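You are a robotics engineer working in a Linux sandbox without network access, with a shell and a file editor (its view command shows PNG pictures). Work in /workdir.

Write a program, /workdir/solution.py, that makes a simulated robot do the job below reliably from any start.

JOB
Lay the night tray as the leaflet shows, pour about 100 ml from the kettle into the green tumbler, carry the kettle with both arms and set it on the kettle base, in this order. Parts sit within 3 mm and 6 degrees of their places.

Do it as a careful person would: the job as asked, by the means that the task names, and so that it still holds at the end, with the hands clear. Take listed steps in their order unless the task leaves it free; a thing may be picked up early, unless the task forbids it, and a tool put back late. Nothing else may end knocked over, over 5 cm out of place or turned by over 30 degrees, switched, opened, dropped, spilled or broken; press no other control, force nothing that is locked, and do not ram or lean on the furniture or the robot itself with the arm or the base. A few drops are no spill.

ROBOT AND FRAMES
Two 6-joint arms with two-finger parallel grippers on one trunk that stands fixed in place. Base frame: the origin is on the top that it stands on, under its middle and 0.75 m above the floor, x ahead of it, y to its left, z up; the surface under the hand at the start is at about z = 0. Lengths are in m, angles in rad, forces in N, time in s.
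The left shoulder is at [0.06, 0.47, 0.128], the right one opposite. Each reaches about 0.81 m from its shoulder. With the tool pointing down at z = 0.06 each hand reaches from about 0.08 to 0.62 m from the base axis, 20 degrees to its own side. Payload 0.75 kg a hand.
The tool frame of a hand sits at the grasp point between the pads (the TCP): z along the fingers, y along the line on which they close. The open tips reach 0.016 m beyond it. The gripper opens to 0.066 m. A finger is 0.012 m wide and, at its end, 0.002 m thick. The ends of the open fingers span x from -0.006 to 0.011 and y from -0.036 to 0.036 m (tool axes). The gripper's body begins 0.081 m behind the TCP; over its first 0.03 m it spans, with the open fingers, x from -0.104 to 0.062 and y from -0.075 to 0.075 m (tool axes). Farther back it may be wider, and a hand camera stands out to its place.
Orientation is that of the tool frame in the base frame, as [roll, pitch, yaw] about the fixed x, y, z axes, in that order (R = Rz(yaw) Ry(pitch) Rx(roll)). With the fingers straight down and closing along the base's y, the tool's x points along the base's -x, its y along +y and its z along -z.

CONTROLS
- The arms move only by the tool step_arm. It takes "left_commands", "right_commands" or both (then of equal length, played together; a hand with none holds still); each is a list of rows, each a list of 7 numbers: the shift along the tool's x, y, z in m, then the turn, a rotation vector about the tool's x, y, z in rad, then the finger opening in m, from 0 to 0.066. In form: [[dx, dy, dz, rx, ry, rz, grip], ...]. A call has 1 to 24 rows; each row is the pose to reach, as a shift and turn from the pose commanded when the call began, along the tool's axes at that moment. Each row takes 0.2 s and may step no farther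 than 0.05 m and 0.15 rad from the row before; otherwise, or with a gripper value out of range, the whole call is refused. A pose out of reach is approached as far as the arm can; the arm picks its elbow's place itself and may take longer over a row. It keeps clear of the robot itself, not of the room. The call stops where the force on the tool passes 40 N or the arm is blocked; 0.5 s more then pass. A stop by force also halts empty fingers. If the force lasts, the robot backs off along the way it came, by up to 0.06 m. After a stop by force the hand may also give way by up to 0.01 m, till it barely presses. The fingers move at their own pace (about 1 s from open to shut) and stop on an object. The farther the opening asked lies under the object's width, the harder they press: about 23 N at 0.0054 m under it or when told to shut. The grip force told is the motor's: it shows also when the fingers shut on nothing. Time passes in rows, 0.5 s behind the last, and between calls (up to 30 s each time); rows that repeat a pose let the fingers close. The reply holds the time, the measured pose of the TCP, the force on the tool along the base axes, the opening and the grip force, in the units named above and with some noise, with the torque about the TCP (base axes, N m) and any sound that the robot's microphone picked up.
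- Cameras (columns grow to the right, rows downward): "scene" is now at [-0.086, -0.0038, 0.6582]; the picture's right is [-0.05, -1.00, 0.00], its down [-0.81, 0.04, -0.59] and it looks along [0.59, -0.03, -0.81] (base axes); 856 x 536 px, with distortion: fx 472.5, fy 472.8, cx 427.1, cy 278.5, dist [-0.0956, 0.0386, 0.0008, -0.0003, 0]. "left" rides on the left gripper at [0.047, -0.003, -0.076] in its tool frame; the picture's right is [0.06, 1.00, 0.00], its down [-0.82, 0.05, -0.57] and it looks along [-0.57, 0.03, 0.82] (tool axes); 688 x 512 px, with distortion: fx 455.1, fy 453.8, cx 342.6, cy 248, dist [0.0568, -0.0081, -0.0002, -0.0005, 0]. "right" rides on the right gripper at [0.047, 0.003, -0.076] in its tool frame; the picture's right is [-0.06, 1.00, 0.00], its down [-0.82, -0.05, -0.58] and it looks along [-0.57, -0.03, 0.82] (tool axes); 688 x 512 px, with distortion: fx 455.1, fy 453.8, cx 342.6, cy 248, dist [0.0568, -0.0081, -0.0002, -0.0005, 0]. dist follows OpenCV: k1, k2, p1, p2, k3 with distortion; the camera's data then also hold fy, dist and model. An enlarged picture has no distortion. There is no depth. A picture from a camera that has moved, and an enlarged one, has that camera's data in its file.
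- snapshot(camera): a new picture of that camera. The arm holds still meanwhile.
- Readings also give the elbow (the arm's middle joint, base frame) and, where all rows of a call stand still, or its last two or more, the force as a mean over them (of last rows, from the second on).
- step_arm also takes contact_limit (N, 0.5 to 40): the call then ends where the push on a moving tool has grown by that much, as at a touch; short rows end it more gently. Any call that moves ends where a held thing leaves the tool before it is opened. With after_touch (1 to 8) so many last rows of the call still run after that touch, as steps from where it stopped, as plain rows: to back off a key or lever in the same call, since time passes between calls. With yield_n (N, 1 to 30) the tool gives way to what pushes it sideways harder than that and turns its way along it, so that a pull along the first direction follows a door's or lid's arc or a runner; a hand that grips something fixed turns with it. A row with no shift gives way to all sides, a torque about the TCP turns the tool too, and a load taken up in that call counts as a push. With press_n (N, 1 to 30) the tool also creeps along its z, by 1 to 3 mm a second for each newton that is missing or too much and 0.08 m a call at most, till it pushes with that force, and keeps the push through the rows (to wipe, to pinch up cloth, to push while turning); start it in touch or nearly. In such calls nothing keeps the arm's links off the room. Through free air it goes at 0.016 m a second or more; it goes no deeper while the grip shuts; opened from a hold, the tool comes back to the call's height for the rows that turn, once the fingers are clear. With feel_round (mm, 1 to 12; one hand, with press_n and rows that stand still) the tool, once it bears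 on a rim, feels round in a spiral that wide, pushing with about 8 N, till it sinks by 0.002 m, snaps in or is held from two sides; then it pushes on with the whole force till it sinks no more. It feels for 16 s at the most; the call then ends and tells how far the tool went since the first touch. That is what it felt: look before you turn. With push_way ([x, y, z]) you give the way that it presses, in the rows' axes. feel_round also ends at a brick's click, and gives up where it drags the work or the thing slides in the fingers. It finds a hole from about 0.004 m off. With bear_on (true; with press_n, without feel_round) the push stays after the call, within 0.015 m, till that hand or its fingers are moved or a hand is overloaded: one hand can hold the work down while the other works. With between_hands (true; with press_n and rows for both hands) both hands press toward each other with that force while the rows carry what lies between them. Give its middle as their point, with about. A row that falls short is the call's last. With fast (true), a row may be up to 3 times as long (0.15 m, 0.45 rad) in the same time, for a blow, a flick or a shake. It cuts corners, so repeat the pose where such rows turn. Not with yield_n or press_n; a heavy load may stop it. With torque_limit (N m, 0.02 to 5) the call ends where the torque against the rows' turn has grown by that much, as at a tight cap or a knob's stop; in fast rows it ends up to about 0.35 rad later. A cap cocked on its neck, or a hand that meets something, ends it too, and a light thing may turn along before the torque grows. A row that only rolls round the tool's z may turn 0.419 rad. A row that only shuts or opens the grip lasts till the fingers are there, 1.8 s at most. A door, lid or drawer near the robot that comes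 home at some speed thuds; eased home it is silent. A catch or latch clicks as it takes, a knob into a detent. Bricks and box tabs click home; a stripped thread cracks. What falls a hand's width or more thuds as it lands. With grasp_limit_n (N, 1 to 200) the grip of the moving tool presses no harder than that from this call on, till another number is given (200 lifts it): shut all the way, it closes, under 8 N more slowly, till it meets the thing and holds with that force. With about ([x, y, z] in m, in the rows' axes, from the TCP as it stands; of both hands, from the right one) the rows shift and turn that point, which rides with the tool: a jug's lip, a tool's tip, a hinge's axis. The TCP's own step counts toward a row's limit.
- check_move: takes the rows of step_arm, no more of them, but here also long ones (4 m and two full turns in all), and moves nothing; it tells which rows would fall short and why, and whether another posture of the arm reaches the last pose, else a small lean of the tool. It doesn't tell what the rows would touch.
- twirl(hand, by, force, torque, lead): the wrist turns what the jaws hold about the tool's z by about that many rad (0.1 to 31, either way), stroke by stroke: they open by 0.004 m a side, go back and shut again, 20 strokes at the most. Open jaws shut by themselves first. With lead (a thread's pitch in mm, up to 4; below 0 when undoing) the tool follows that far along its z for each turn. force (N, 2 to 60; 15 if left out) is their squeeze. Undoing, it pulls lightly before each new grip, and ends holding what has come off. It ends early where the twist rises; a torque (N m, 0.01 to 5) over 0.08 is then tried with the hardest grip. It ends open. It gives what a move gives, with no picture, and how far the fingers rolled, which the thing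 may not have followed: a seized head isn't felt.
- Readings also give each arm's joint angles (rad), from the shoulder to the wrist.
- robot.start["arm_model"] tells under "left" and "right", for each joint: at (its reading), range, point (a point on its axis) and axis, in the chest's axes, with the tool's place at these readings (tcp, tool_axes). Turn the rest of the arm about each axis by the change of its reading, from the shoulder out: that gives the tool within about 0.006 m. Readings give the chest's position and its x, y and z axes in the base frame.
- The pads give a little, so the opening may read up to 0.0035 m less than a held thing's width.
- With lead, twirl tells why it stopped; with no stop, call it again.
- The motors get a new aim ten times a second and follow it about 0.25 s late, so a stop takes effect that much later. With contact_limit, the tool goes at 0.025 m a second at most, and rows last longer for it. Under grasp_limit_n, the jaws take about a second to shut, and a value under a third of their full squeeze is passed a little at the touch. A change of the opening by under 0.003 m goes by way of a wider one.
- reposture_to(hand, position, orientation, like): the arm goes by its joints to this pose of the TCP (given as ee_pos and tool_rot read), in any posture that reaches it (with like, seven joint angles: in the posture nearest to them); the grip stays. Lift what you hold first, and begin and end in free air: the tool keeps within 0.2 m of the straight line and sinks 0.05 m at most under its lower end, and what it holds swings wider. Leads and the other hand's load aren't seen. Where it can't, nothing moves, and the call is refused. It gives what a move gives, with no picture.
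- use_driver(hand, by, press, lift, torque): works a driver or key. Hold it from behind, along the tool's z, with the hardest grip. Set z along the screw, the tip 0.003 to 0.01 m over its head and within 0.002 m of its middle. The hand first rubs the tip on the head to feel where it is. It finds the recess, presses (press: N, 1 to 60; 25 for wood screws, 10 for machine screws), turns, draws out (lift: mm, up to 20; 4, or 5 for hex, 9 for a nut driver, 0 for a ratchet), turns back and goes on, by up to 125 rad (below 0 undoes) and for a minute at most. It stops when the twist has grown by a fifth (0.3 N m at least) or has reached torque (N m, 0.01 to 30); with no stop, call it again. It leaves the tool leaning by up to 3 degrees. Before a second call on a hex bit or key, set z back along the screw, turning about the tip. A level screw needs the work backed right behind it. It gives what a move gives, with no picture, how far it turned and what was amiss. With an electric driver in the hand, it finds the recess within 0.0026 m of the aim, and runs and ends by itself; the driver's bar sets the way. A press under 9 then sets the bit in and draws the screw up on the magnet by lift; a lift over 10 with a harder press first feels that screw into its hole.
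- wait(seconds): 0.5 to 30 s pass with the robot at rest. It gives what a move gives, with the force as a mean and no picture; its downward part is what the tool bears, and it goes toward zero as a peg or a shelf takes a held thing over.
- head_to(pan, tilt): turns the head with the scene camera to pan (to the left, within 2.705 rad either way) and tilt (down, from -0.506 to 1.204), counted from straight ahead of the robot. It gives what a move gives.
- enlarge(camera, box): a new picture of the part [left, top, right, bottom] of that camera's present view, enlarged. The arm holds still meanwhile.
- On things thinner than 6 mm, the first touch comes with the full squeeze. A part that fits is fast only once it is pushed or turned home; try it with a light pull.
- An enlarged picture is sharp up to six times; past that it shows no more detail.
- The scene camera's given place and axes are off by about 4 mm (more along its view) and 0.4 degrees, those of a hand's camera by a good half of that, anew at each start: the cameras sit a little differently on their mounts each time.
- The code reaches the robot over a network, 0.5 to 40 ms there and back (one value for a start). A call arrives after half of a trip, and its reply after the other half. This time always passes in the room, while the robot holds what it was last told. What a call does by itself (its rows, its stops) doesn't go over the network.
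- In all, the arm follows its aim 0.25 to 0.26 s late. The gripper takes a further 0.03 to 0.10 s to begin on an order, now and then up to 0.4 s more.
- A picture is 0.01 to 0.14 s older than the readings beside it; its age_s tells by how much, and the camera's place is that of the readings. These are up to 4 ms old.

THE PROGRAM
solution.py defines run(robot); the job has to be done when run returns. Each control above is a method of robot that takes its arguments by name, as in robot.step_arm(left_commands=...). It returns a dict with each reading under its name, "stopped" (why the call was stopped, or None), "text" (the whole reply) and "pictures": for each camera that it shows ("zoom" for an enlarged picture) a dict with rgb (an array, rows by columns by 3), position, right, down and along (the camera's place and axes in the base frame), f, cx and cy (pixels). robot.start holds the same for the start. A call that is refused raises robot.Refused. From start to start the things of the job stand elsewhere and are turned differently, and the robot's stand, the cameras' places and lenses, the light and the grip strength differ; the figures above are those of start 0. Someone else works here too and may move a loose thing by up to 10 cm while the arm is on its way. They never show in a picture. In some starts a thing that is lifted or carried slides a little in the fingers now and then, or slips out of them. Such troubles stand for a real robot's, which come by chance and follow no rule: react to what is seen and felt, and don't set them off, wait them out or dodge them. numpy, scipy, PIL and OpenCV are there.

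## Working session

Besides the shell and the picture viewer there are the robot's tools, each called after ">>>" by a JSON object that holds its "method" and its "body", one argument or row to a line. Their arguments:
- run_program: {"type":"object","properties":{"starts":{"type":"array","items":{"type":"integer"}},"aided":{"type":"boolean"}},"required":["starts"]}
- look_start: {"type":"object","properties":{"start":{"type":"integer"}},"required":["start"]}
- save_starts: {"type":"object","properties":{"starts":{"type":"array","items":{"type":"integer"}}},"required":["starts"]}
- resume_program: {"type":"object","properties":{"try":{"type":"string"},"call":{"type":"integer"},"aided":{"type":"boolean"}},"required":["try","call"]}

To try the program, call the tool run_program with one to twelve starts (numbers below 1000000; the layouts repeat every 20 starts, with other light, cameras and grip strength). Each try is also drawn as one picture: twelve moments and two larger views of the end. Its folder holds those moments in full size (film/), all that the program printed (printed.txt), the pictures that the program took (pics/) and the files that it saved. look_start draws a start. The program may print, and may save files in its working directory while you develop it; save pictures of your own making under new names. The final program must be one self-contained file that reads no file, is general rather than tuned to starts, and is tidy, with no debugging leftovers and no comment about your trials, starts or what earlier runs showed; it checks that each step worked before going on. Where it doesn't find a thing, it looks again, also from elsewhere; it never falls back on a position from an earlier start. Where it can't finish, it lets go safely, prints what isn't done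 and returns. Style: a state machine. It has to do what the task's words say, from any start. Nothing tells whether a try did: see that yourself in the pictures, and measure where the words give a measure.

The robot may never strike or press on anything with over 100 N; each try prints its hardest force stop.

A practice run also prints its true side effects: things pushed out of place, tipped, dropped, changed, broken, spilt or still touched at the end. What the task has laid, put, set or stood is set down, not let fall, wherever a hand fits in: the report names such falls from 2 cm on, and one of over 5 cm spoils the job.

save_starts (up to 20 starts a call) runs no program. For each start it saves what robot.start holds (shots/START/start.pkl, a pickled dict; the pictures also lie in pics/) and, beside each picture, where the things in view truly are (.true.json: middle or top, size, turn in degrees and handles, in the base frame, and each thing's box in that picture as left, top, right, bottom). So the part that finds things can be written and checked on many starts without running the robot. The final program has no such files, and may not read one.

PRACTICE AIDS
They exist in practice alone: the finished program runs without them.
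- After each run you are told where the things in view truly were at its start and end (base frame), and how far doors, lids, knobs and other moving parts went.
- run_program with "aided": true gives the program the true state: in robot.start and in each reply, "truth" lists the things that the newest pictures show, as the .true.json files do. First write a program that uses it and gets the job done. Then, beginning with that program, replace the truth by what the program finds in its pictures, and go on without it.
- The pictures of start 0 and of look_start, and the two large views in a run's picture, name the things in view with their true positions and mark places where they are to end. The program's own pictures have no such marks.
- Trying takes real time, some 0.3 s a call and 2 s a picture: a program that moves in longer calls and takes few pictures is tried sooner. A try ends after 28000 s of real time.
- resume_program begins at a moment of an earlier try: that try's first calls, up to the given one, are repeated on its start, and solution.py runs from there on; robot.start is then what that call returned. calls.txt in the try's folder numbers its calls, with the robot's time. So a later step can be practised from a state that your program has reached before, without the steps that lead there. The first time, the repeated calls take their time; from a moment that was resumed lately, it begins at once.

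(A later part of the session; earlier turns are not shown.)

>>> {"method": "run_program", "body": {
  "starts": [60,61,62,63,64,67,68,73,74,76,77,79],
  "aided": true
}}

```text
start 60: the program ran to its end; ended at 585 s after 420 calls; force stops 0; side effects: none; picture: runs/016_start60/film.png
truly, at the start (base frame, m): bamboo night tray middle [0.254, 0.171, 0.008], turned -93.0 degrees; green tumbler middle [0.333, -0.034, 0.063], turned -134.0 degrees; camomile tin middle [0.13, 0.008, 0.031], turned -178.0 degrees; mini honey jar middle [0.56, 0.103, 0.023], turned 165.0 degrees; card holder middle [0.246, -0.075, 0.023], turned 1.0 degrees; good night card middle [0.305, -0.22, 0.038], turned -90.0 degrees; kettle middle [0.482, 0.258, 0.108], turned -93.0 degrees; kettle base middle [0.483, 0.285, 0.012], turned -93.0 degrees; kettle lid middle [0.484, 0.286, 0.192], turned to -0.0 degrees (shut 0.0, open 80.0); kettle switch middle [0.478, 0.184, 0.197], turned to 0.0 degrees (shut 0.0, open 14.0); mug middle [0.26, -0.445, 0.043], turned -125.0 degrees; lid middle [0.535, -0.62, 0.21], turned -80.0 degrees; mug middle [0.3, -0.585, 0.043], turned -140.0 degrees; sugar pot middle [0.425, -0.545, 0.021], turned -90.0 degrees; lid middle [0.53, -0.73, 0.21], turned -110.0 degrees; still water bottle middle [0.535, -0.62, 0.107], turned -80.0 degrees
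truly, at the end (base frame, m): bamboo night tray middle [0.255, 0.172, 0.008], turned -93.0 degrees; green tumbler middle [0.26, 0.247, 0.06], turned -107.0 degrees; camomile tin middle [0.279, 0.162, 0.036], turned -93.0 degrees; mini honey jar middle [0.278, 0.086, 0.028], turned -9.0 degrees; card holder middle [0.218, 0.124, 0.02], turned 87.0 degrees; good night card middle [0.218, 0.125, 0.049], turned -93.0 degrees; kettle middle [0.484, 0.26, 0.108], turned -93.0 degrees; kettle base middle [0.484, 0.286, 0.012], turned -93.0 degrees; mug middle [0.26, -0.445, 0.043], turned -125.0 degrees; kettle lid middle [0.485, 0.288, 0.192], turned to -0.0 degrees (shut 0.0, open 80.0); kettle switch middle [0.481, 0.186, 0.197], turned to 0.0 degrees (shut 0.0, open 14.0); glass middle [0.405, 0.444, 0.05], turned -70.0 degrees; mug middle [0.3, -0.585, 0.043], turned -140.0 degrees; night tray leaflet middle [0.512, -0.275, 0.133], turned -90.0 degrees; spray trigger middle [0.514, 0.587, 0.167], turned to -0.0 degrees (shut 0.0, open 20.0); teaspoon middle [0.2, -0.645, 0.007], turned 94.0 degrees
truly, parts that move: kettle lid turns from 0 (shut) to 80 (open) degrees: -0 at the start, -0 to -0 on the way, -0 at the end; kettle switch turns from 0 (shut) to 14 (open) degrees: 0 at the start, 0 to 0 on the way, 0 at the end; spray trigger turns from 0 (shut) to 20 (open) degrees: -0 at the start, -0 to -0 on the way, -0 at the end; kettle socket switch turns from 0 (shut) to 14 (open) degrees: 14 at the start, 14 to 14 on the way, 14 at the end
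97 ml are in the tumbler

start 61: the program ran to its end; ended at 1066 s after 656 calls; force stops 0; side effects: none; picture: runs/016_start61/film.png
truly, at the start (base frame, m): bamboo night tray middle [0.223, 0.114, 0.008], turned -87.0 degrees; green tumbler middle [0.105, -0.055, 0.027], turned 80.0 degrees; camomile tin middle [0.273, -0.153, 0.039], turned 100.0 degrees; mini honey jar middle [0.366, -0.284, 0.023], turned -135.0 degrees; card holder middle [0.225, -0.27, 0.023], turned -90.0 degrees; good night card middle [0.305, -0.27, 0.038], turned -90.0 degrees; kettle middle [0.482, 0.208, 0.108], turned -93.0 degrees; kettle base middle [0.483, 0.235, 0.012], turned -93.0 degrees; kettle switch middle [0.478, 0.134, 0.197], turned to 0.0 degrees (shut 0.0, open 14.0); kettle lid middle [0.484, 0.236, 0.192], turned to -0.0 degrees (shut 0.0, open 80.0); mug middle [0.26, -0.495, 0.043], turned -125.0 degrees; lid middle [0.535, -0.67, 0.21], turned -80.0 degrees; mug middle [0.3, -0.635, 0.043], turned -140.0 degrees; night tray leaflet middle [0.512, -0.325, 0.133], turned -90.0 degrees; sugar pot middle [0.425, -0.595, 0.021], turned -90.0 degrees; lid middle [0.53, -0.78, 0.21], turned -110.0 degrees
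truly, at the end (base frame, m): bamboo night tray middle [0.223, 0.116, 0.008], turned -87.0 degrees; green tumbler middle [0.219, 0.192, 0.06], turned -71.0 degrees; camomile tin middle [0.246, 0.109, 0.036], turned 3.0 degrees; mini honey jar middle [0.253, 0.033, 0.028], turned -10.0 degrees; card holder middle [0.189, 0.065, 0.02], turned -87.0 degrees; good night card middle [0.189, 0.065, 0.049], turned -87.0 degrees; kettle middle [0.483, 0.21, 0.108], turned -92.0 degrees; kettle base middle [0.484, 0.237, 0.012], turned -93.0 degrees; coiled cord middle [0.423, 0.691, 0.264]; mug middle [0.26, -0.495, 0.043], turned -125.0 degrees; spray trigger middle [0.478, 0.524, 0.167], turned to -0.0 degrees (shut 0.0, open 20.0); glass middle [0.405, 0.394, 0.05], turned -70.0 degrees; spray bottle middle [0.456, 0.52, 0.103], turned -169.0 degrees; night board middle [0.264, -0.185, 0.011], turned -90.0 degrees; night tray leaflet middle [0.512, -0.325, 0.133], turned -90.0 degrees; mug middle [0.3, -0.635, 0.043], turned -140.0 degrees
truly, parts that move: kettle switch turns from 0 (shut) to 14 (open) degrees: 0 at the start, 0 to 0 on the way, 0 at the end; kettle lid turns from 0 (shut) to 80 (open) degrees: -0 at the start, -0 to -0 on the way, -0 at the end; spray trigger turns from 0 (shut) to 20 (open) degrees: -0 at the start, -0 to -0 on the way, -0 at the end; wall socket switch turns from 0 (shut) to 14 (open) degrees: 0 at the start, 0 to 0 on the way, 0 at the end; kettle socket switch turns from 0 (shut) to 14 (open) degrees: 14 at the start, 14 to 14 on the way, 14 at the end
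Not done: pouring 100 ml, setting the kettle on its base

start 62: the program ran to its end; ended at 634 s after 442 calls; force stops 0; side effects: none; picture: runs/016_start62/film.png
truly, at the start (base frame, m): bamboo night tray middle [0.261, 0.071, 0.008], turned -98.0 degrees; green tumbler middle [0.287, -0.131, 0.063], turned 178.0 degrees; camomile tin middle [0.167, -0.136, 0.035], turned -139.0 degrees; mini honey jar middle [0.427, -0.095, 0.023], turned -15.0 degrees; card holder middle [0.292, -0.219, 0.023], turned 8.0 degrees; good night card middle [0.305, -0.32, 0.038], turned -90.0 degrees; kettle middle [0.482, 0.158, 0.108], turned -93.0 degrees; kettle base middle [0.483, 0.185, 0.012], turned -93.0 degrees; coiled cord middle [0.423, 0.641, 0.264]; spray trigger middle [0.48, 0.471, 0.167], turned to -0.0 degrees (shut 0.0, open 20.0); hair dryer middle [0.46, 0.624, 0.418], turned -89.0 degrees; mug middle [0.26, -0.545, 0.043], turned -125.0 degrees; spray bottle middle [0.459, 0.462, 0.103], turned -159.0 degrees; glass middle [0.405, 0.344, 0.05], turned -70.0 degrees; night tray leaflet middle [0.512, -0.375, 0.133], turned -90.0 degrees; mug middle [0.3, -0.685, 0.043], turned -140.0 degrees
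truly, at the end (base frame, m): bamboo night tray middle [0.26, 0.069, 0.008], turned -98.0 degrees; green tumbler middle [0.271, 0.142, 0.06], turned 164.0 degrees; camomile tin middle [0.282, 0.058, 0.036], turned 82.0 degrees; mini honey jar middle [0.274, -0.02, 0.028], turned -156.0 degrees; card holder middle [0.219, 0.025, 0.02], turned 82.0 degrees; good night card middle [0.219, 0.023, 0.049], turned -98.0 degrees; kettle middle [0.483, 0.16, 0.108], turned -94.0 degrees; kettle base middle [0.484, 0.186, 0.012], turned -93.0 degrees; spray trigger middle [0.48, 0.471, 0.167], turned to -0.0 degrees (shut 0.0, open 20.0); mug middle [0.26, -0.545, 0.043], turned -125.0 degrees; coiled cord middle [0.423, 0.641, 0.264]; glass middle [0.405, 0.344, 0.05], turned -70.0 degrees; kettle lid middle [0.485, 0.187, 0.192], turned to -0.0 degrees (shut 0.0, open 80.0); night board middle [0.265, -0.235, 0.011], turned -90.0 degrees; spray bottle middle [0.459, 0.462, 0.103], turned -159.0 degrees; hair dryer middle [0.46, 0.624, 0.418], turned -89.0 degrees
truly, parts that move: spray trigger turns from 0 (shut) to 20 (open) degrees: -0 at the start, -0 to -0 on the way, -0 at the end; kettle lid turns from 0 (shut) to 80 (open) degrees: -0 at the start, -0 to -0 on the way, -0 at the end; kettle switch turns from 0 (shut) to 14 (open) degrees: 0 at the start, 0 to 0 on the way, 0 at the end; middle desk drawer slides from 0 (shut) to 350 (open) mm: 0 at the start, 0 to 0 on the way, 0 at the end; left desk drawer slides from 0 (shut) to 350 (open) mm: 0 at the start, 0 to 0 on the way, 0 at the end; kettle socket switch turns from 0 (shut) to 14 (open) degrees: 14 at the start, 14 to 14 on the way, 14 at the end
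99 ml are in the tumbler

start 63: the program ran to its end; ended at 568 s after 404 calls; force stops 0; side effects: none; picture: runs/016_start63/film.png
truly, at the start (base frame, m): bamboo night tray middle [0.265, 0.066, 0.008], turned -92.0 degrees; green tumbler middle [0.296, -0.121, 0.063], turned 175.0 degrees; camomile tin middle [0.228, -0.21, 0.039], turned 144.0 degrees; mini honey jar middle [0.171, -0.14, 0.026], turned -167.0 degrees; card holder middle [0.37, -0.342, 0.015], turned -104.0 degrees; good night card middle [0.305, -0.32, 0.038], turned -90.0 degrees; kettle middle [0.482, 0.158, 0.108], turned -93.0 degrees; kettle base middle [0.483, 0.185, 0.012], turned -93.0 degrees; coiled cord middle [0.423, 0.641, 0.264]; spray trigger middle [0.452, 0.498, 0.167], turned to -0.0 degrees (shut 0.0, open 20.0); spray bottle middle [0.429, 0.494, 0.103], turned -170.0 degrees; kettle switch middle [0.478, 0.084, 0.197], turned to 0.0 degrees (shut 0.0, open 14.0); glass middle [0.405, 0.344, 0.05], turned -70.0 degrees; night board middle [0.265, -0.235, 0.011], turned -90.0 degrees; kettle lid middle [0.484, 0.186, 0.192], turned to -0.0 degrees (shut 0.0, open 80.0); red cloth middle [0.455, 0.598, 0.011], its own corners [[0.394, 0.548, 0.006], [0.379, 0.56, 0.007], [0.513, 0.552, 0.009], [0.528, 0.558, 0.006]], 43% lying open
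truly, at the end (base frame, m): bamboo night tray middle [0.264, 0.066, 0.008], turned -92.0 degrees; green tumbler middle [0.268, 0.141, 0.06], turned 163.0 degrees; camomile tin middle [0.287, 0.058, 0.036], turned 88.0 degrees; mini honey jar middle [0.286, -0.019, 0.028], turned 131.0 degrees; card holder middle [0.227, 0.018, 0.02], turned -92.0 degrees; good night card middle [0.228, 0.019, 0.049], turned -92.0 degrees; kettle middle [0.482, 0.16, 0.108], turned -93.0 degrees; kettle base middle [0.484, 0.186, 0.012], turned -93.0 degrees; spray trigger middle [0.452, 0.498, 0.167], turned to -0.0 degrees (shut 0.0, open 20.0); coiled cord middle [0.423, 0.641, 0.264]; mug middle [0.26, -0.545, 0.043], turned -125.0 degrees; glass middle [0.405, 0.344, 0.05], turned -70.0 degrees; night board middle [0.265, -0.235, 0.011], turned -90.0 degrees; kettle lid middle [0.484, 0.187, 0.192], turned to -0.0 degrees (shut 0.0, open 80.0); spray bottle middle [0.429, 0.494, 0.103], turned -170.0 degrees; hair dryer middle [0.46, 0.624, 0.418], turned -89.0 degrees
truly, parts that move: spray trigger turns from 0 (shut) to 20 (open) degrees: -0 at the start, -0 to -0 on the way, -0 at the end; kettle switch turns from 0 (shut) to 14 (open) degrees: 0 at the start, 0 to 0 on the way, 0 at the end; kettle lid turns from 0 (shut) to 80 (open) degrees: -0 at the start, -0 to -0 on the way, -0 at the end; middle desk drawer slides from 0 (shut) to 350 (open) mm: 0 at the start, 0 to 0 on the way, 0 at the end; left desk drawer slides from 0 (shut) to 350 (open) mm: 0 at the start, 0 to 0 on the way, 0 at the end; kettle socket switch turns from 0 (shut) to 14 (open) degrees: 14 at the start, 14 to 14 on the way, 14 at the end
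99 ml are in the tumbler

start 64: the program ran to its end; ended at 561 s after 431 calls; force stops 0; side effects: none; picture: runs/016_start64/film.png
truly, at the start (base frame, m): bamboo night tray middle [0.257, 0.171, 0.008], turned -90.0 degrees; green tumbler middle [0.393, 0.016, 0.055], turned 102.0 degrees; camomile tin middle [0.372, -0.206, 0.034], turned -33.0 degrees; mini honey jar middle [0.129, 0.004, 0.023], turned -88.0 degrees; card holder middle [0.221, -0.118, 0.023], turned -8.0 degrees; good night card middle [0.305, -0.22, 0.038], turned -90.0 degrees; kettle middle [0.482, 0.258, 0.108], turned -93.0 degrees; kettle base middle [0.483, 0.285, 0.012], turned -93.0 degrees; kettle lid middle [0.484, 0.286, 0.192], turned to -0.0 degrees (shut 0.0, open 80.0); kettle switch middle [0.478, 0.184, 0.197], turned to 0.0 degrees (shut 0.0, open 14.0); mug middle [0.26, -0.445, 0.043], turned -125.0 degrees; lid middle [0.535, -0.62, 0.21], turned -80.0 degrees; mug middle [0.3, -0.585, 0.043], turned -140.0 degrees; sugar pot middle [0.425, -0.545, 0.021], turned -90.0 degrees; lid middle [0.53, -0.73, 0.21], turned -110.0 degrees; still water bottle middle [0.535, -0.62, 0.107], turned -80.0 degrees
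truly, at the end (base frame, m): bamboo night tray middle [0.257, 0.169, 0.008], turned -90.0 degrees; green tumbler middle [0.256, 0.244, 0.06], turned 68.0 degrees; camomile tin middle [0.282, 0.161, 0.036], turned -180.0 degrees; mini honey jar middle [0.284, 0.084, 0.028], turned -72.0 degrees; card holder middle [0.222, 0.12, 0.02], turned -90.0 degrees; good night card middle [0.221, 0.119, 0.049], turned -90.0 degrees; kettle middle [0.482, 0.259, 0.108], turned -92.0 degrees; kettle base middle [0.484, 0.285, 0.012], turned -93.0 degrees; mug middle [0.26, -0.445, 0.043], turned -125.0 degrees; kettle lid middle [0.483, 0.286, 0.192], turned to -0.0 degrees (shut 0.0, open 80.0); kettle switch middle [0.479, 0.185, 0.197], turned to 0.0 degrees (shut 0.0, open 14.0); glass middle [0.405, 0.444, 0.05], turned -70.0 degrees; mug middle [0.3, -0.585, 0.043], turned -140.0 degrees; night tray leaflet middle [0.512, -0.275, 0.133], turned -90.0 degrees; teaspoon middle [0.2, -0.645, 0.007], turned 94.0 degrees; sugar pot middle [0.425, -0.545, 0.021], turned -90.0 degrees
truly, parts that move: kettle lid turns from 0 (shut) to 80 (open) degrees: -0 at the start, -0 to -0 on the way, -0 at the end; kettle switch turns from 0 (shut) to 14 (open) degrees: 0 at the start, 0 to 0 on the way, 0 at the end; spray trigger turns from 0 (shut) to 20 (open) degrees: -0 at the start, -0 to -0 on the way, -0 at the end; kettle socket switch turns from 0 (shut) to 14 (open) degrees: 14 at the start, 14 to 14 on the way, 14 at the end
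99 ml are in the tumbler

start 67: the program ran to its end; ended at 604 s after 500 calls; force stops 0; side effects: none; picture: runs/016_start67/film.png
truly, at the start (base frame, m): bamboo night tray middle [0.27, 0.155, 0.008], turned -103.0 degrees; green tumbler middle [0.16, -0.043, 0.059], turned 118.0 degrees; camomile tin middle [0.372, -0.085, 0.031], turned -164.0 degrees; mini honey jar middle [0.363, -0.185, 0.025], turned 66.0 degrees; card holder middle [0.225, -0.22, 0.023], turned -90.0 degrees; good night card middle [0.305, -0.22, 0.038], turned -90.0 degrees; kettle middle [0.482, 0.258, 0.108], turned -93.0 degrees; kettle base middle [0.483, 0.285, 0.012], turned -93.0 degrees; kettle switch middle [0.478, 0.184, 0.197], turned to 0.0 degrees (shut 0.0, open 14.0); kettle lid middle [0.484, 0.286, 0.192], turned to -0.0 degrees (shut 0.0, open 80.0); mug middle [0.26, -0.445, 0.043], turned -125.0 degrees; lid middle [0.535, -0.62, 0.21], turned -80.0 degrees; mug middle [0.3, -0.585, 0.043], turned -140.0 degrees; sugar pot middle [0.425, -0.545, 0.021], turned -90.0 degrees; lid middle [0.53, -0.73, 0.21], turned -110.0 degrees; still water bottle middle [0.535, -0.62, 0.107], turned -80.0 degrees
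truly, at the end (base frame, m): bamboo night tray middle [0.271, 0.156, 0.008], turned -102.0 degrees; green tumbler middle [0.286, 0.228, 0.06], turned 16.0 degrees; camomile tin middle [0.294, 0.143, 0.036], turned -102.0 degrees; mini honey jar middle [0.278, 0.068, 0.028], turned 170.0 degrees; card holder middle [0.226, 0.114, 0.02], turned -102.0 degrees; good night card middle [0.226, 0.113, 0.049], turned -102.0 degrees; kettle middle [0.482, 0.259, 0.108], turned -91.0 degrees; kettle base middle [0.484, 0.286, 0.012], turned -93.0 degrees; mug middle [0.26, -0.445, 0.043], turned -125.0 degrees; kettle lid middle [0.482, 0.286, 0.192], turned to -0.0 degrees (shut 0.0, open 80.0); kettle switch middle [0.481, 0.184, 0.197], turned to 0.0 degrees (shut 0.0, open 14.0); glass middle [0.405, 0.444, 0.05], turned -70.0 degrees; mug middle [0.3, -0.585, 0.043], turned -140.0 degrees; night tray leaflet middle [0.512, -0.275, 0.133], turned -90.0 degrees; teaspoon middle [0.2, -0.645, 0.007], turned 94.0 degrees; teaspoon middle [0.155, -0.65, 0.007], turned 98.0 degrees
truly, parts that move: kettle switch turns from 0 (shut) to 14 (open) degrees: 0 at the start, 0 to 0 on the way, 0 at the end; kettle lid turns from 0 (shut) to 80 (open) degrees: -0 at the start, -0 to -0 on the way, -0 at the end; spray trigger turns from 0 (shut) to 20 (open) degrees: -0 at the start, -0 to -0 on the way, -0 at the end; left desk drawer slides from 0 (shut) to 350 (open) mm: 0 at the start, 0 to 0 on the way, 0 at the end; middle desk drawer slides from 0 (shut) to 350 (open) mm: 0 at the start, 0 to 0 on the way, 0 at the end; kettle socket switch turns from 0 (shut) to 14 (open) degrees: 14 at the start, 14 to 14 on the way, 14 at the end
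52 ml are in the tumbler
93 ml are in the tumbler

start 68: the program ran to its end; ended at 832 s after 825 calls; force stops 0; side effects: none; picture: runs/016_start68/film.png
truly, at the start (base frame, m): bamboo night tray middle [0.27, 0.121, 0.008], turned -94.0 degrees; green tumbler middle [0.434, -0.079, 0.028], turned -86.0 degrees; camomile tin middle [0.37, -0.185, 0.031], turned 92.0 degrees; mini honey jar middle [0.24, -0.129, 0.031], turned -85.0 degrees; card holder middle [0.362, -0.389, 0.015], turned 20.0 degrees; good night card middle [0.305, -0.27, 0.038], turned -90.0 degrees; kettle middle [0.482, 0.208, 0.108], turned -93.0 degrees; kettle base middle [0.483, 0.235, 0.012], turned -93.0 degrees; kettle switch middle [0.478, 0.134, 0.197], turned to 0.0 degrees (shut 0.0, open 14.0); mug middle [0.26, -0.495, 0.043], turned -125.0 degrees; kettle lid middle [0.484, 0.236, 0.192], turned to -0.0 degrees (shut 0.0, open 80.0); lid middle [0.535, -0.67, 0.21], turned -80.0 degrees; mug middle [0.3, -0.635, 0.043], turned -140.0 degrees; night tray leaflet middle [0.512, -0.325, 0.133], turned -90.0 degrees; sugar pot middle [0.425, -0.595, 0.021], turned -90.0 degrees; still water bottle middle [0.535, -0.67, 0.107], turned -80.0 degrees
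truly, at the end (base frame, m): bamboo night tray middle [0.269, 0.124, 0.008], turned -94.0 degrees; green tumbler middle [0.274, 0.2, 0.06], turned -66.0 degrees; camomile tin middle [0.293, 0.113, 0.036], turned 176.0 degrees; mini honey jar middle [0.289, 0.038, 0.028], turned -31.0 degrees; card holder middle [0.23, 0.077, 0.02], turned 86.0 degrees; good night card middle [0.23, 0.076, 0.049], turned -94.0 degrees; kettle middle [0.482, 0.209, 0.108], turned -89.0 degrees; kettle base middle [0.486, 0.236, 0.012], turned -92.0 degrees; mug middle [0.26, -0.495, 0.043], turned -125.0 degrees; kettle lid middle [0.481, 0.237, 0.192], turned to -0.0 degrees (shut 0.0, open 80.0); glass middle [0.405, 0.394, 0.05], turned -70.0 degrees; spray trigger middle [0.501, 0.531, 0.167], turned to -0.0 degrees (shut 0.0, open 20.0); kettle switch middle [0.484, 0.135, 0.197], turned to 0.0 degrees (shut 0.0, open 14.0); night board middle [0.264, -0.185, 0.011], turned -90.0 degrees; night tray leaflet middle [0.512, -0.325, 0.133], turned -90.0 degrees; mug middle [0.3, -0.635, 0.043], turned -140.0 degrees
truly, parts that move: kettle switch turns from 0 (shut) to 14 (open) degrees: 0 at the start, 0 to 0 on the way, 0 at the end; kettle lid turns from 0 (shut) to 80 (open) degrees: -0 at the start, -0 to -0 on the way, -0 at the end; spray trigger turns from 0 (shut) to 20 (open) degrees: -0 at the start, -0 to -0 on the way, -0 at the end; kettle socket switch turns from 0 (shut) to 14 (open) degrees: 14 at the start, 14 to 14 on the way, 14 at the end
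grasp: the fingers missed the tumbler
choose: no way to take the tumbler
107 ml are in the tumbler
Not done: setting the kettle on its base

start 73: the program ran to its end; ended at 391 s after 242 calls; force stops 0; side effects: none; picture: runs/016_start73/film.png
truly, at the start (base frame, m): bamboo night tray middle [0.269, 0.076, 0.008], turned -87.0 degrees; green tumbler middle [0.091, -0.106, 0.027], turned -101.0 degrees; camomile tin middle [0.126, 0.0, 0.031], turned 162.0 degrees; mini honey jar middle [0.372, -0.22, 0.023], turned -102.0 degrees; card holder middle [0.36, -0.095, 0.02], turned -3.0 degrees; good night card middle [0.305, -0.32, 0.038], turned -90.0 degrees; kettle middle [0.482, 0.158, 0.108], turned -93.0 degrees; kettle base middle [0.483, 0.185, 0.012], turned -93.0 degrees; kettle lid middle [0.484, 0.186, 0.192], turned to -0.0 degrees (shut 0.0, open 80.0); kettle switch middle [0.478, 0.084, 0.197], turned to 0.0 degrees (shut 0.0, open 14.0); mug middle [0.26, -0.545, 0.043], turned -125.0 degrees; night tray leaflet middle [0.512, -0.375, 0.133], turned -90.0 degrees; mug middle [0.3, -0.685, 0.043], turned -140.0 degrees; lid middle [0.535, -0.72, 0.21], turned -80.0 degrees; sugar pot middle [0.425, -0.645, 0.021], turned -90.0 degrees; glass middle [0.405, 0.344, 0.05], turned -70.0 degrees
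truly, at the end (base frame, m): bamboo night tray middle [0.269, 0.078, 0.008], turned -87.0 degrees; green tumbler middle [0.088, -0.091, 0.028], turned -106.0 degrees; camomile tin middle [0.293, 0.072, 0.036], turned -177.0 degrees; mini honey jar middle [0.299, -0.005, 0.028], turned -128.0 degrees; card holder middle [0.236, 0.027, 0.02], turned 94.0 degrees; good night card middle [0.236, 0.026, 0.049], turned -86.0 degrees; kettle middle [0.482, 0.158, 0.108], turned -93.0 degrees; kettle base middle [0.483, 0.185, 0.012], turned -93.0 degrees; night board middle [0.264, -0.235, 0.011], turned -90.0 degrees; middle desk drawer middle [0.12, -0.252, -0.122], slid to 0.0 (shut 0.0, open 0.35); coiled cord middle [0.423, 0.641, 0.264]; spray trigger middle [0.504, 0.485, 0.167], turned to -0.0 degrees (shut 0.0, open 20.0); glass middle [0.405, 0.344, 0.05], turned -70.0 degrees; kettle lid middle [0.484, 0.186, 0.192], turned to -0.0 degrees (shut 0.0, open 80.0); hair dryer middle [0.46, 0.624, 0.418], turned -89.0 degrees; spray bottle middle [0.482, 0.48, 0.103], turned -166.0 degrees
truly, parts that move: kettle lid turns from 0 (shut) to 80 (open) degrees: -0 at the start, -0 to -0 on the way, -0 at the end; kettle switch turns from 0 (shut) to 14 (open) degrees: 0 at the start, 0 to 0 on the way, 0 at the end; hair dryer switch slides from 0 (shut) to 12 (open) mm: -0 at the start, -0 to -0 on the way, -0 at the end; spray trigger turns from 0 (shut) to 20 (open) degrees: -0 at the start, -0 to -0 on the way, -0 at the end; middle desk drawer slides from 0 (shut) to 350 (open) mm: 0 at the start, 0 to 0 on the way, 0 at the end; left desk drawer slides from 0 (shut) to 350 (open) mm: 0 at the start, 0 to 0 on the way, 0 at the end
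align: stopped in row 2 (right hand): the held thing left the tool; the commanded pose is now the measured one
recover: it found no way there; nothing moved
recover: it found no way there; nothing moved
recover: it found no way there; nothing moved
recover: it found no way there; nothing moved
recover: the right arm cannot reach along that line
recover: the right arm cannot reach along that line
recover: the right arm cannot reach along that line
recover: the right arm cannot reach along that line
recover: the right arm cannot reach along that line
recover: the right arm cannot reach along that line
Not done: laying the tumbler, pouring 100 ml, setting the kettle on its base

start 74: the program ran to its end; ended at 630 s after 481 calls; force stops 0; side effects: none; picture: runs/016_start74/film.png
truly, at the start (base frame, m): bamboo night tray middle [0.266, 0.161, 0.008], turned -86.0 degrees; green tumbler middle [0.257, -0.07, 0.063], turned 135.0 degrees; camomile tin middle [0.137, -0.03, 0.031], turned 7.0 degrees; mini honey jar middle [0.468, 0.087, 0.023], turned -161.0 degrees; card holder middle [0.225, -0.22, 0.023], turned -90.0 degrees; good night card middle [0.305, -0.22, 0.038], turned -90.0 degrees; kettle middle [0.482, 0.258, 0.108], turned -93.0 degrees; kettle base middle [0.483, 0.285, 0.012], turned -93.0 degrees; kettle switch middle [0.478, 0.184, 0.197], turned to 0.0 degrees (shut 0.0, open 14.0); kettle lid middle [0.484, 0.286, 0.192], turned to -0.0 degrees (shut 0.0, open 80.0); mug middle [0.26, -0.445, 0.043], turned -125.0 degrees; lid middle [0.535, -0.62, 0.21], turned -80.0 degrees; mug middle [0.3, -0.585, 0.043], turned -140.0 degrees; sugar pot middle [0.425, -0.545, 0.021], turned -90.0 degrees; lid middle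 [0.53, -0.73, 0.21], turned -110.0 degrees; night tray leaflet middle [0.5, -0.275, 0.133], turned -91.0 degrees
truly, at the end (base frame, m): bamboo night tray middle [0.265, 0.157, 0.008], turned -86.0 degrees; green tumbler middle [0.261, 0.231, 0.06], turned 120.0 degrees; camomile tin middle [0.29, 0.151, 0.036], turned 3.0 degrees; mini honey jar middle [0.297, 0.074, 0.028], turned -158.0 degrees; card holder middle [0.233, 0.106, 0.02], turned -86.0 degrees; good night card middle [0.233, 0.106, 0.049], turned -86.0 degrees; kettle middle [0.483, 0.258, 0.108], turned -92.0 degrees; kettle base middle [0.484, 0.286, 0.012], turned -93.0 degrees; mug middle [0.26, -0.445, 0.043], turned -125.0 degrees; kettle lid middle [0.484, 0.286, 0.192], turned to -0.0 degrees (shut 0.0, open 80.0); kettle switch middle [0.48, 0.184, 0.197], turned to 0.0 degrees (shut 0.0, open 14.0); glass middle [0.405, 0.444, 0.05], turned -70.0 degrees; mug middle [0.3, -0.585, 0.043], turned -140.0 degrees; night tray leaflet middle [0.5, -0.275, 0.133], turned -91.0 degrees; spray bottle middle [0.416, 0.559, 0.103], turned -156.0 degrees; teaspoon middle [0.2, -0.645, 0.007], turned 94.0 degrees
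truly, parts that move: kettle switch turns from 0 (shut) to 14 (open) degrees: 0 at the start, 0 to 0 on the way, 0 at the end; kettle lid turns from 0 (shut) to 80 (open) degrees: -0 at the start, -0 to -0 on the way, -0 at the end; spray trigger turns from 0 (shut) to 20 (open) degrees: -0 at the start, -0 to -0 on the way, -0 at the end; middle desk drawer slides from 0 (shut) to 350 (open) mm: 0 at the start, 0 to 0 on the way, 0 at the end; left desk drawer slides from 0 (shut) to 350 (open) mm: 0 at the start, 0 to 0 on the way, 0 at the end; kettle socket switch turns from 0 (shut) to 14 (open) degrees: 14 at the start, 14 to 14 on the way, 14 at the end
97 ml are in the tumbler

start 76: the program ran to its end; ended at 936 s after 755 calls; force stops 0; side effects: none; picture: runs/016_start76/film.png
truly, at the start (base frame, m): bamboo night tray middle [0.19, 0.01, 0.008], turned -82.0 degrees; green tumbler middle [0.374, -0.144, 0.055], turned 30.0 degrees; camomile tin middle [0.116, -0.22, 0.035], turned 114.0 degrees; mini honey jar middle [0.272, -0.256, 0.031], turned -149.0 degrees; card holder middle [0.278, -0.18, 0.023], turned 34.0 degrees; good night card middle [0.255, -0.37, 0.038], turned -90.0 degrees; kettle middle [0.432, 0.108, 0.108], turned -93.0 degrees; kettle base middle [0.434, 0.135, 0.012], turned -93.0 degrees; coiled cord middle [0.373, 0.591, 0.264]; spray trigger middle [0.443, 0.42, 0.167], turned to -0.0 degrees (shut 0.0, open 20.0); kettle switch middle [0.428, 0.034, 0.197], turned to 0.0 degrees (shut 0.0, open 14.0); spray bottle middle [0.422, 0.413, 0.103], turned -160.0 degrees; glass middle [0.355, 0.294, 0.05], turned -70.0 degrees; red cloth middle [0.43, 0.519, 0.011], its own corners [[0.378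, 0.459, 0.006], [0.361, 0.469, 0.007], [0.495, 0.484, 0.009], [0.509, 0.492, 0.006]], 44% lying open; kettle lid middle [0.434, 0.136, 0.192], turned to -0.0 degrees (shut 0.0, open 80.0); night board middle [0.215, -0.285, 0.011], turned -90.0 degrees
truly, at the end (base frame, m): bamboo night tray middle [0.19, 0.01, 0.008], turned -82.0 degrees; green tumbler middle [0.177, 0.084, 0.06], turned 7.0 degrees; camomile tin middle [0.214, 0.006, 0.036], turned 99.0 degrees; mini honey jar middle [0.229, -0.071, 0.028], turned 116.0 degrees; card holder middle [0.162, -0.044, 0.02], turned 99.0 degrees; good night card middle [0.161, -0.044, 0.049], turned -81.0 degrees; kettle middle [0.432, 0.108, 0.108], turned -92.0 degrees; kettle base middle [0.434, 0.137, 0.012], turned -93.0 degrees; coiled cord middle [0.373, 0.591, 0.264]; spray trigger middle [0.443, 0.42, 0.167], turned to -0.0 degrees (shut 0.0, open 20.0); glass middle [0.355, 0.294, 0.05], turned -70.0 degrees; night board middle [0.214, -0.285, 0.011], turned -90.0 degrees; night tray leaflet middle [0.462, -0.425, 0.133], turned -90.0 degrees; spray bottle middle [0.422, 0.413, 0.103], turned -160.0 degrees; kettle lid middle [0.433, 0.135, 0.192], turned to -0.0 degrees (shut 0.0, open 80.0); mug middle [0.21, -0.595, 0.043], turned -125.0 degrees
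truly, parts that move: spray trigger turns from 0 (shut) to 20 (open) degrees: -0 at the start, -0 to -0 on the way, -0 at the end; kettle switch turns from 0 (shut) to 14 (open) degrees: 0 at the start, 0 to 0 on the way, 0 at the end; kettle lid turns from 0 (shut) to 80 (open) degrees: -0 at the start, -0 to -0 on the way, -0 at the end; kettle socket switch turns from 0 (shut) to 14 (open) degrees: 14 at the start, 14 to 14 on the way, 14 at the end
99 ml are in the tumbler

start 77: the program ran to its end; ended at 637 s after 430 calls; force stops 2, the hardest at 50 N; side effects: none; picture: runs/016_start77/film.png
truly, at the start (base frame, m): bamboo night tray middle [0.26, 0.16, 0.008], turned -90.0 degrees; green tumbler middle [0.131, 0.12, 0.055], turned -68.0 degrees; camomile tin middle [0.101, 0.015, 0.031], turned 152.0 degrees; mini honey jar middle [0.379, -0.059, 0.02], turned 89.0 degrees; card holder middle [0.387, -0.258, 0.015], turned -90.0 degrees; good night card middle [0.305, -0.22, 0.038], turned -90.0 degrees; kettle middle [0.482, 0.258, 0.108], turned -93.0 degrees; kettle base middle [0.483, 0.285, 0.012], turned -93.0 degrees; kettle lid middle [0.484, 0.286, 0.192], turned to -0.0 degrees (shut 0.0, open 80.0); kettle switch middle [0.478, 0.184, 0.197], turned to 0.0 degrees (shut 0.0, open 14.0); mug middle [0.26, -0.445, 0.043], turned -125.0 degrees; lid middle [0.535, -0.62, 0.21], turned -80.0 degrees; mug middle [0.3, -0.585, 0.043], turned -140.0 degrees; sugar pot middle [0.425, -0.545, 0.021], turned -90.0 degrees; still water bottle middle [0.535, -0.62, 0.107], turned -80.0 degrees; night tray leaflet middle [0.512, -0.275, 0.133], turned -90.0 degrees
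truly, at the end (base frame, m): bamboo night tray middle [0.242, 0.158, 0.008], turned -85.0 degrees; green tumbler middle [0.236, 0.231, 0.06], turned -43.0 degrees; camomile tin middle [0.268, 0.152, 0.036], turned -174.0 degrees; mini honey jar middle [0.276, 0.075, 0.028], turned -150.0 degrees; card holder middle [0.212, 0.105, 0.02], turned 96.0 degrees; good night card middle [0.212, 0.105, 0.049], turned -84.0 degrees; kettle middle [0.395, 0.181, 0.101], turned -26.0 degrees; kettle base middle [0.482, 0.288, 0.012], turned -94.0 degrees; kettle lid middle [0.364, 0.185, 0.184], turned to -0.0 degrees (shut 0.0, open 80.0); mug middle [0.26, -0.445, 0.043], turned -125.0 degrees; glass middle [0.405, 0.444, 0.05], turned -70.0 degrees; mug middle [0.3, -0.585, 0.043], turned -140.0 degrees; kettle switch middle [0.455, 0.14, 0.192], turned to 0.0 degrees (shut 0.0, open 14.0); night tray leaflet middle [0.512, -0.275, 0.133], turned -90.0 degrees; teaspoon middle [0.2, -0.645, 0.007], turned 94.0 degrees; spray trigger middle [0.522, 0.589, 0.167], turned to -0.0 degrees (shut 0.0, open 20.0)
truly, parts that move: kettle lid turns from 0 (shut) to 80 (open) degrees: -0 at the start, -0 to -0 on the way, -0 at the end; kettle switch turns from 0 (shut) to 14 (open) degrees: 0 at the start, 0 to 14 on the way, 0 at the end; spray trigger turns from 0 (shut) to 20 (open) degrees: -0 at the start, -0 to -0 on the way, -0 at the end; middle desk drawer slides from 0 (shut) to 350 (open) mm: 0 at the start, 0 to 0 on the way, 0 at the end; left desk drawer slides from 0 (shut) to 350 (open) mm: 0 at the start, 0 to 0 on the way, 0 at the end; kettle socket switch turns from 0 (shut) to 14 (open) degrees: 14 at the start, 14 to 14 on the way, 14 at the end
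bring_kettle: stopped in row 10 (left hand): the held thing left the tool; the commanded pose is now the measured one
return_kettle: stopped in row 3 (left hand): the force on the tool passed its limit at 40 N (the readings are from after the stop); the commanded pose is now the measured one
set_down: stopped in row 1 (left hand): the force on the tool passed its limit at 50 N (the readings are from after the stop); the commanded pose is now the measured one
set_down: a hand has lost the kettle
set_down: stopped in row 1 (right hand): the arm was blocked; the commanded pose is now the measured one
set_down: stopped in row 1 (right hand): the arm was blocked; the commanded pose is now the measured one
set_down: a hand has lost the kettle
set_down: a hand has lost the kettle
set_down: a hand has lost the kettle
set_down: a hand has lost the kettle
set_down: a hand has lost the kettle
Not done: pouring 100 ml, setting the kettle on its base

start 79: the program ran to its end; ended at 666 s after 482 calls; force stops 0; side effects: none; picture: runs/016_start79/film.png
truly, at the start (base frame, m): bamboo night tray middle [0.225, 0.111, 0.008], turned -102.0 degrees; green tumbler middle [0.265, -0.09, 0.063], turned -90.0 degrees; camomile tin middle [0.388, -0.107, 0.022], turned 133.0 degrees; mini honey jar middle [0.365, -0.06, 0.023], turned -43.0 degrees; card holder middle [0.347, -0.365, 0.015], turned 95.0 degrees; good night card middle [0.305, -0.27, 0.038], turned -90.0 degrees; kettle middle [0.482, 0.208, 0.108], turned -93.0 degrees; kettle base middle [0.483, 0.235, 0.012], turned -93.0 degrees; spray trigger middle [0.431, 0.516, 0.167], turned to -0.0 degrees (shut 0.0, open 20.0); coiled cord middle [0.423, 0.691, 0.264]; mug middle [0.26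, -0.495, 0.043], turned -125.0 degrees; spray bottle middle [0.411, 0.507, 0.103], turned -156.0 degrees; glass middle [0.405, 0.394, 0.05], turned -70.0 degrees; mug middle [0.3, -0.635, 0.043], turned -140.0 degrees; kettle lid middle [0.484, 0.236, 0.192], turned to -0.0 degrees (shut 0.0, open 80.0); night tray leaflet middle [0.512, -0.325, 0.133], turned -90.0 degrees
truly, at the end (base frame, m): bamboo night tray middle [0.225, 0.11, 0.008], turned -102.0 degrees; green tumbler middle [0.24, 0.182, 0.06], turned -96.0 degrees; camomile tin middle [0.247, 0.097, 0.036], turned -102.0 degrees; mini honey jar middle [0.232, 0.022, 0.028], turned -78.0 degrees; card holder middle [0.181, 0.069, 0.02], turned 78.0 degrees; good night card middle [0.181, 0.069, 0.049], turned -102.0 degrees; kettle middle [0.481, 0.21, 0.108], turned -92.0 degrees; kettle base middle [0.484, 0.236, 0.012], turned -93.0 degrees; spray trigger middle [0.431, 0.516, 0.167], turned to -0.0 degrees (shut 0.0, open 20.0); mug middle [0.26, -0.495, 0.043], turned -125.0 degrees; kettle lid middle [0.482, 0.237, 0.192], turned to -0.0 degrees (shut 0.0, open 80.0); glass middle [0.405, 0.394, 0.05], turned -70.0 degrees; spray bottle middle [0.411, 0.507, 0.103], turned -156.0 degrees; night board middle [0.264, -0.185, 0.011], turned -90.0 degrees; night tray leaflet middle [0.512, -0.325, 0.133], turned -90.0 degrees; kettle switch middle [0.478, 0.136, 0.197], turned to 0.0 degrees (shut 0.0, open 14.0)
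truly, parts that move: spray trigger turns from 0 (shut) to 20 (open) degrees: -0 at the start, -0 to -0 on the way, -0 at the end; kettle lid turns from 0 (shut) to 80 (open) degrees: -0 at the start, -0 to -0 on the way, -0 at the end; kettle switch turns from 0 (shut) to 14 (open) degrees: 0 at the start, 0 to 0 on the way, 0 at the end; kettle socket switch turns from 0 (shut) to 14 (open) degrees: 14 at the start, 14 to 14 on the way, 14 at the end
95 ml are in the tumbler
```

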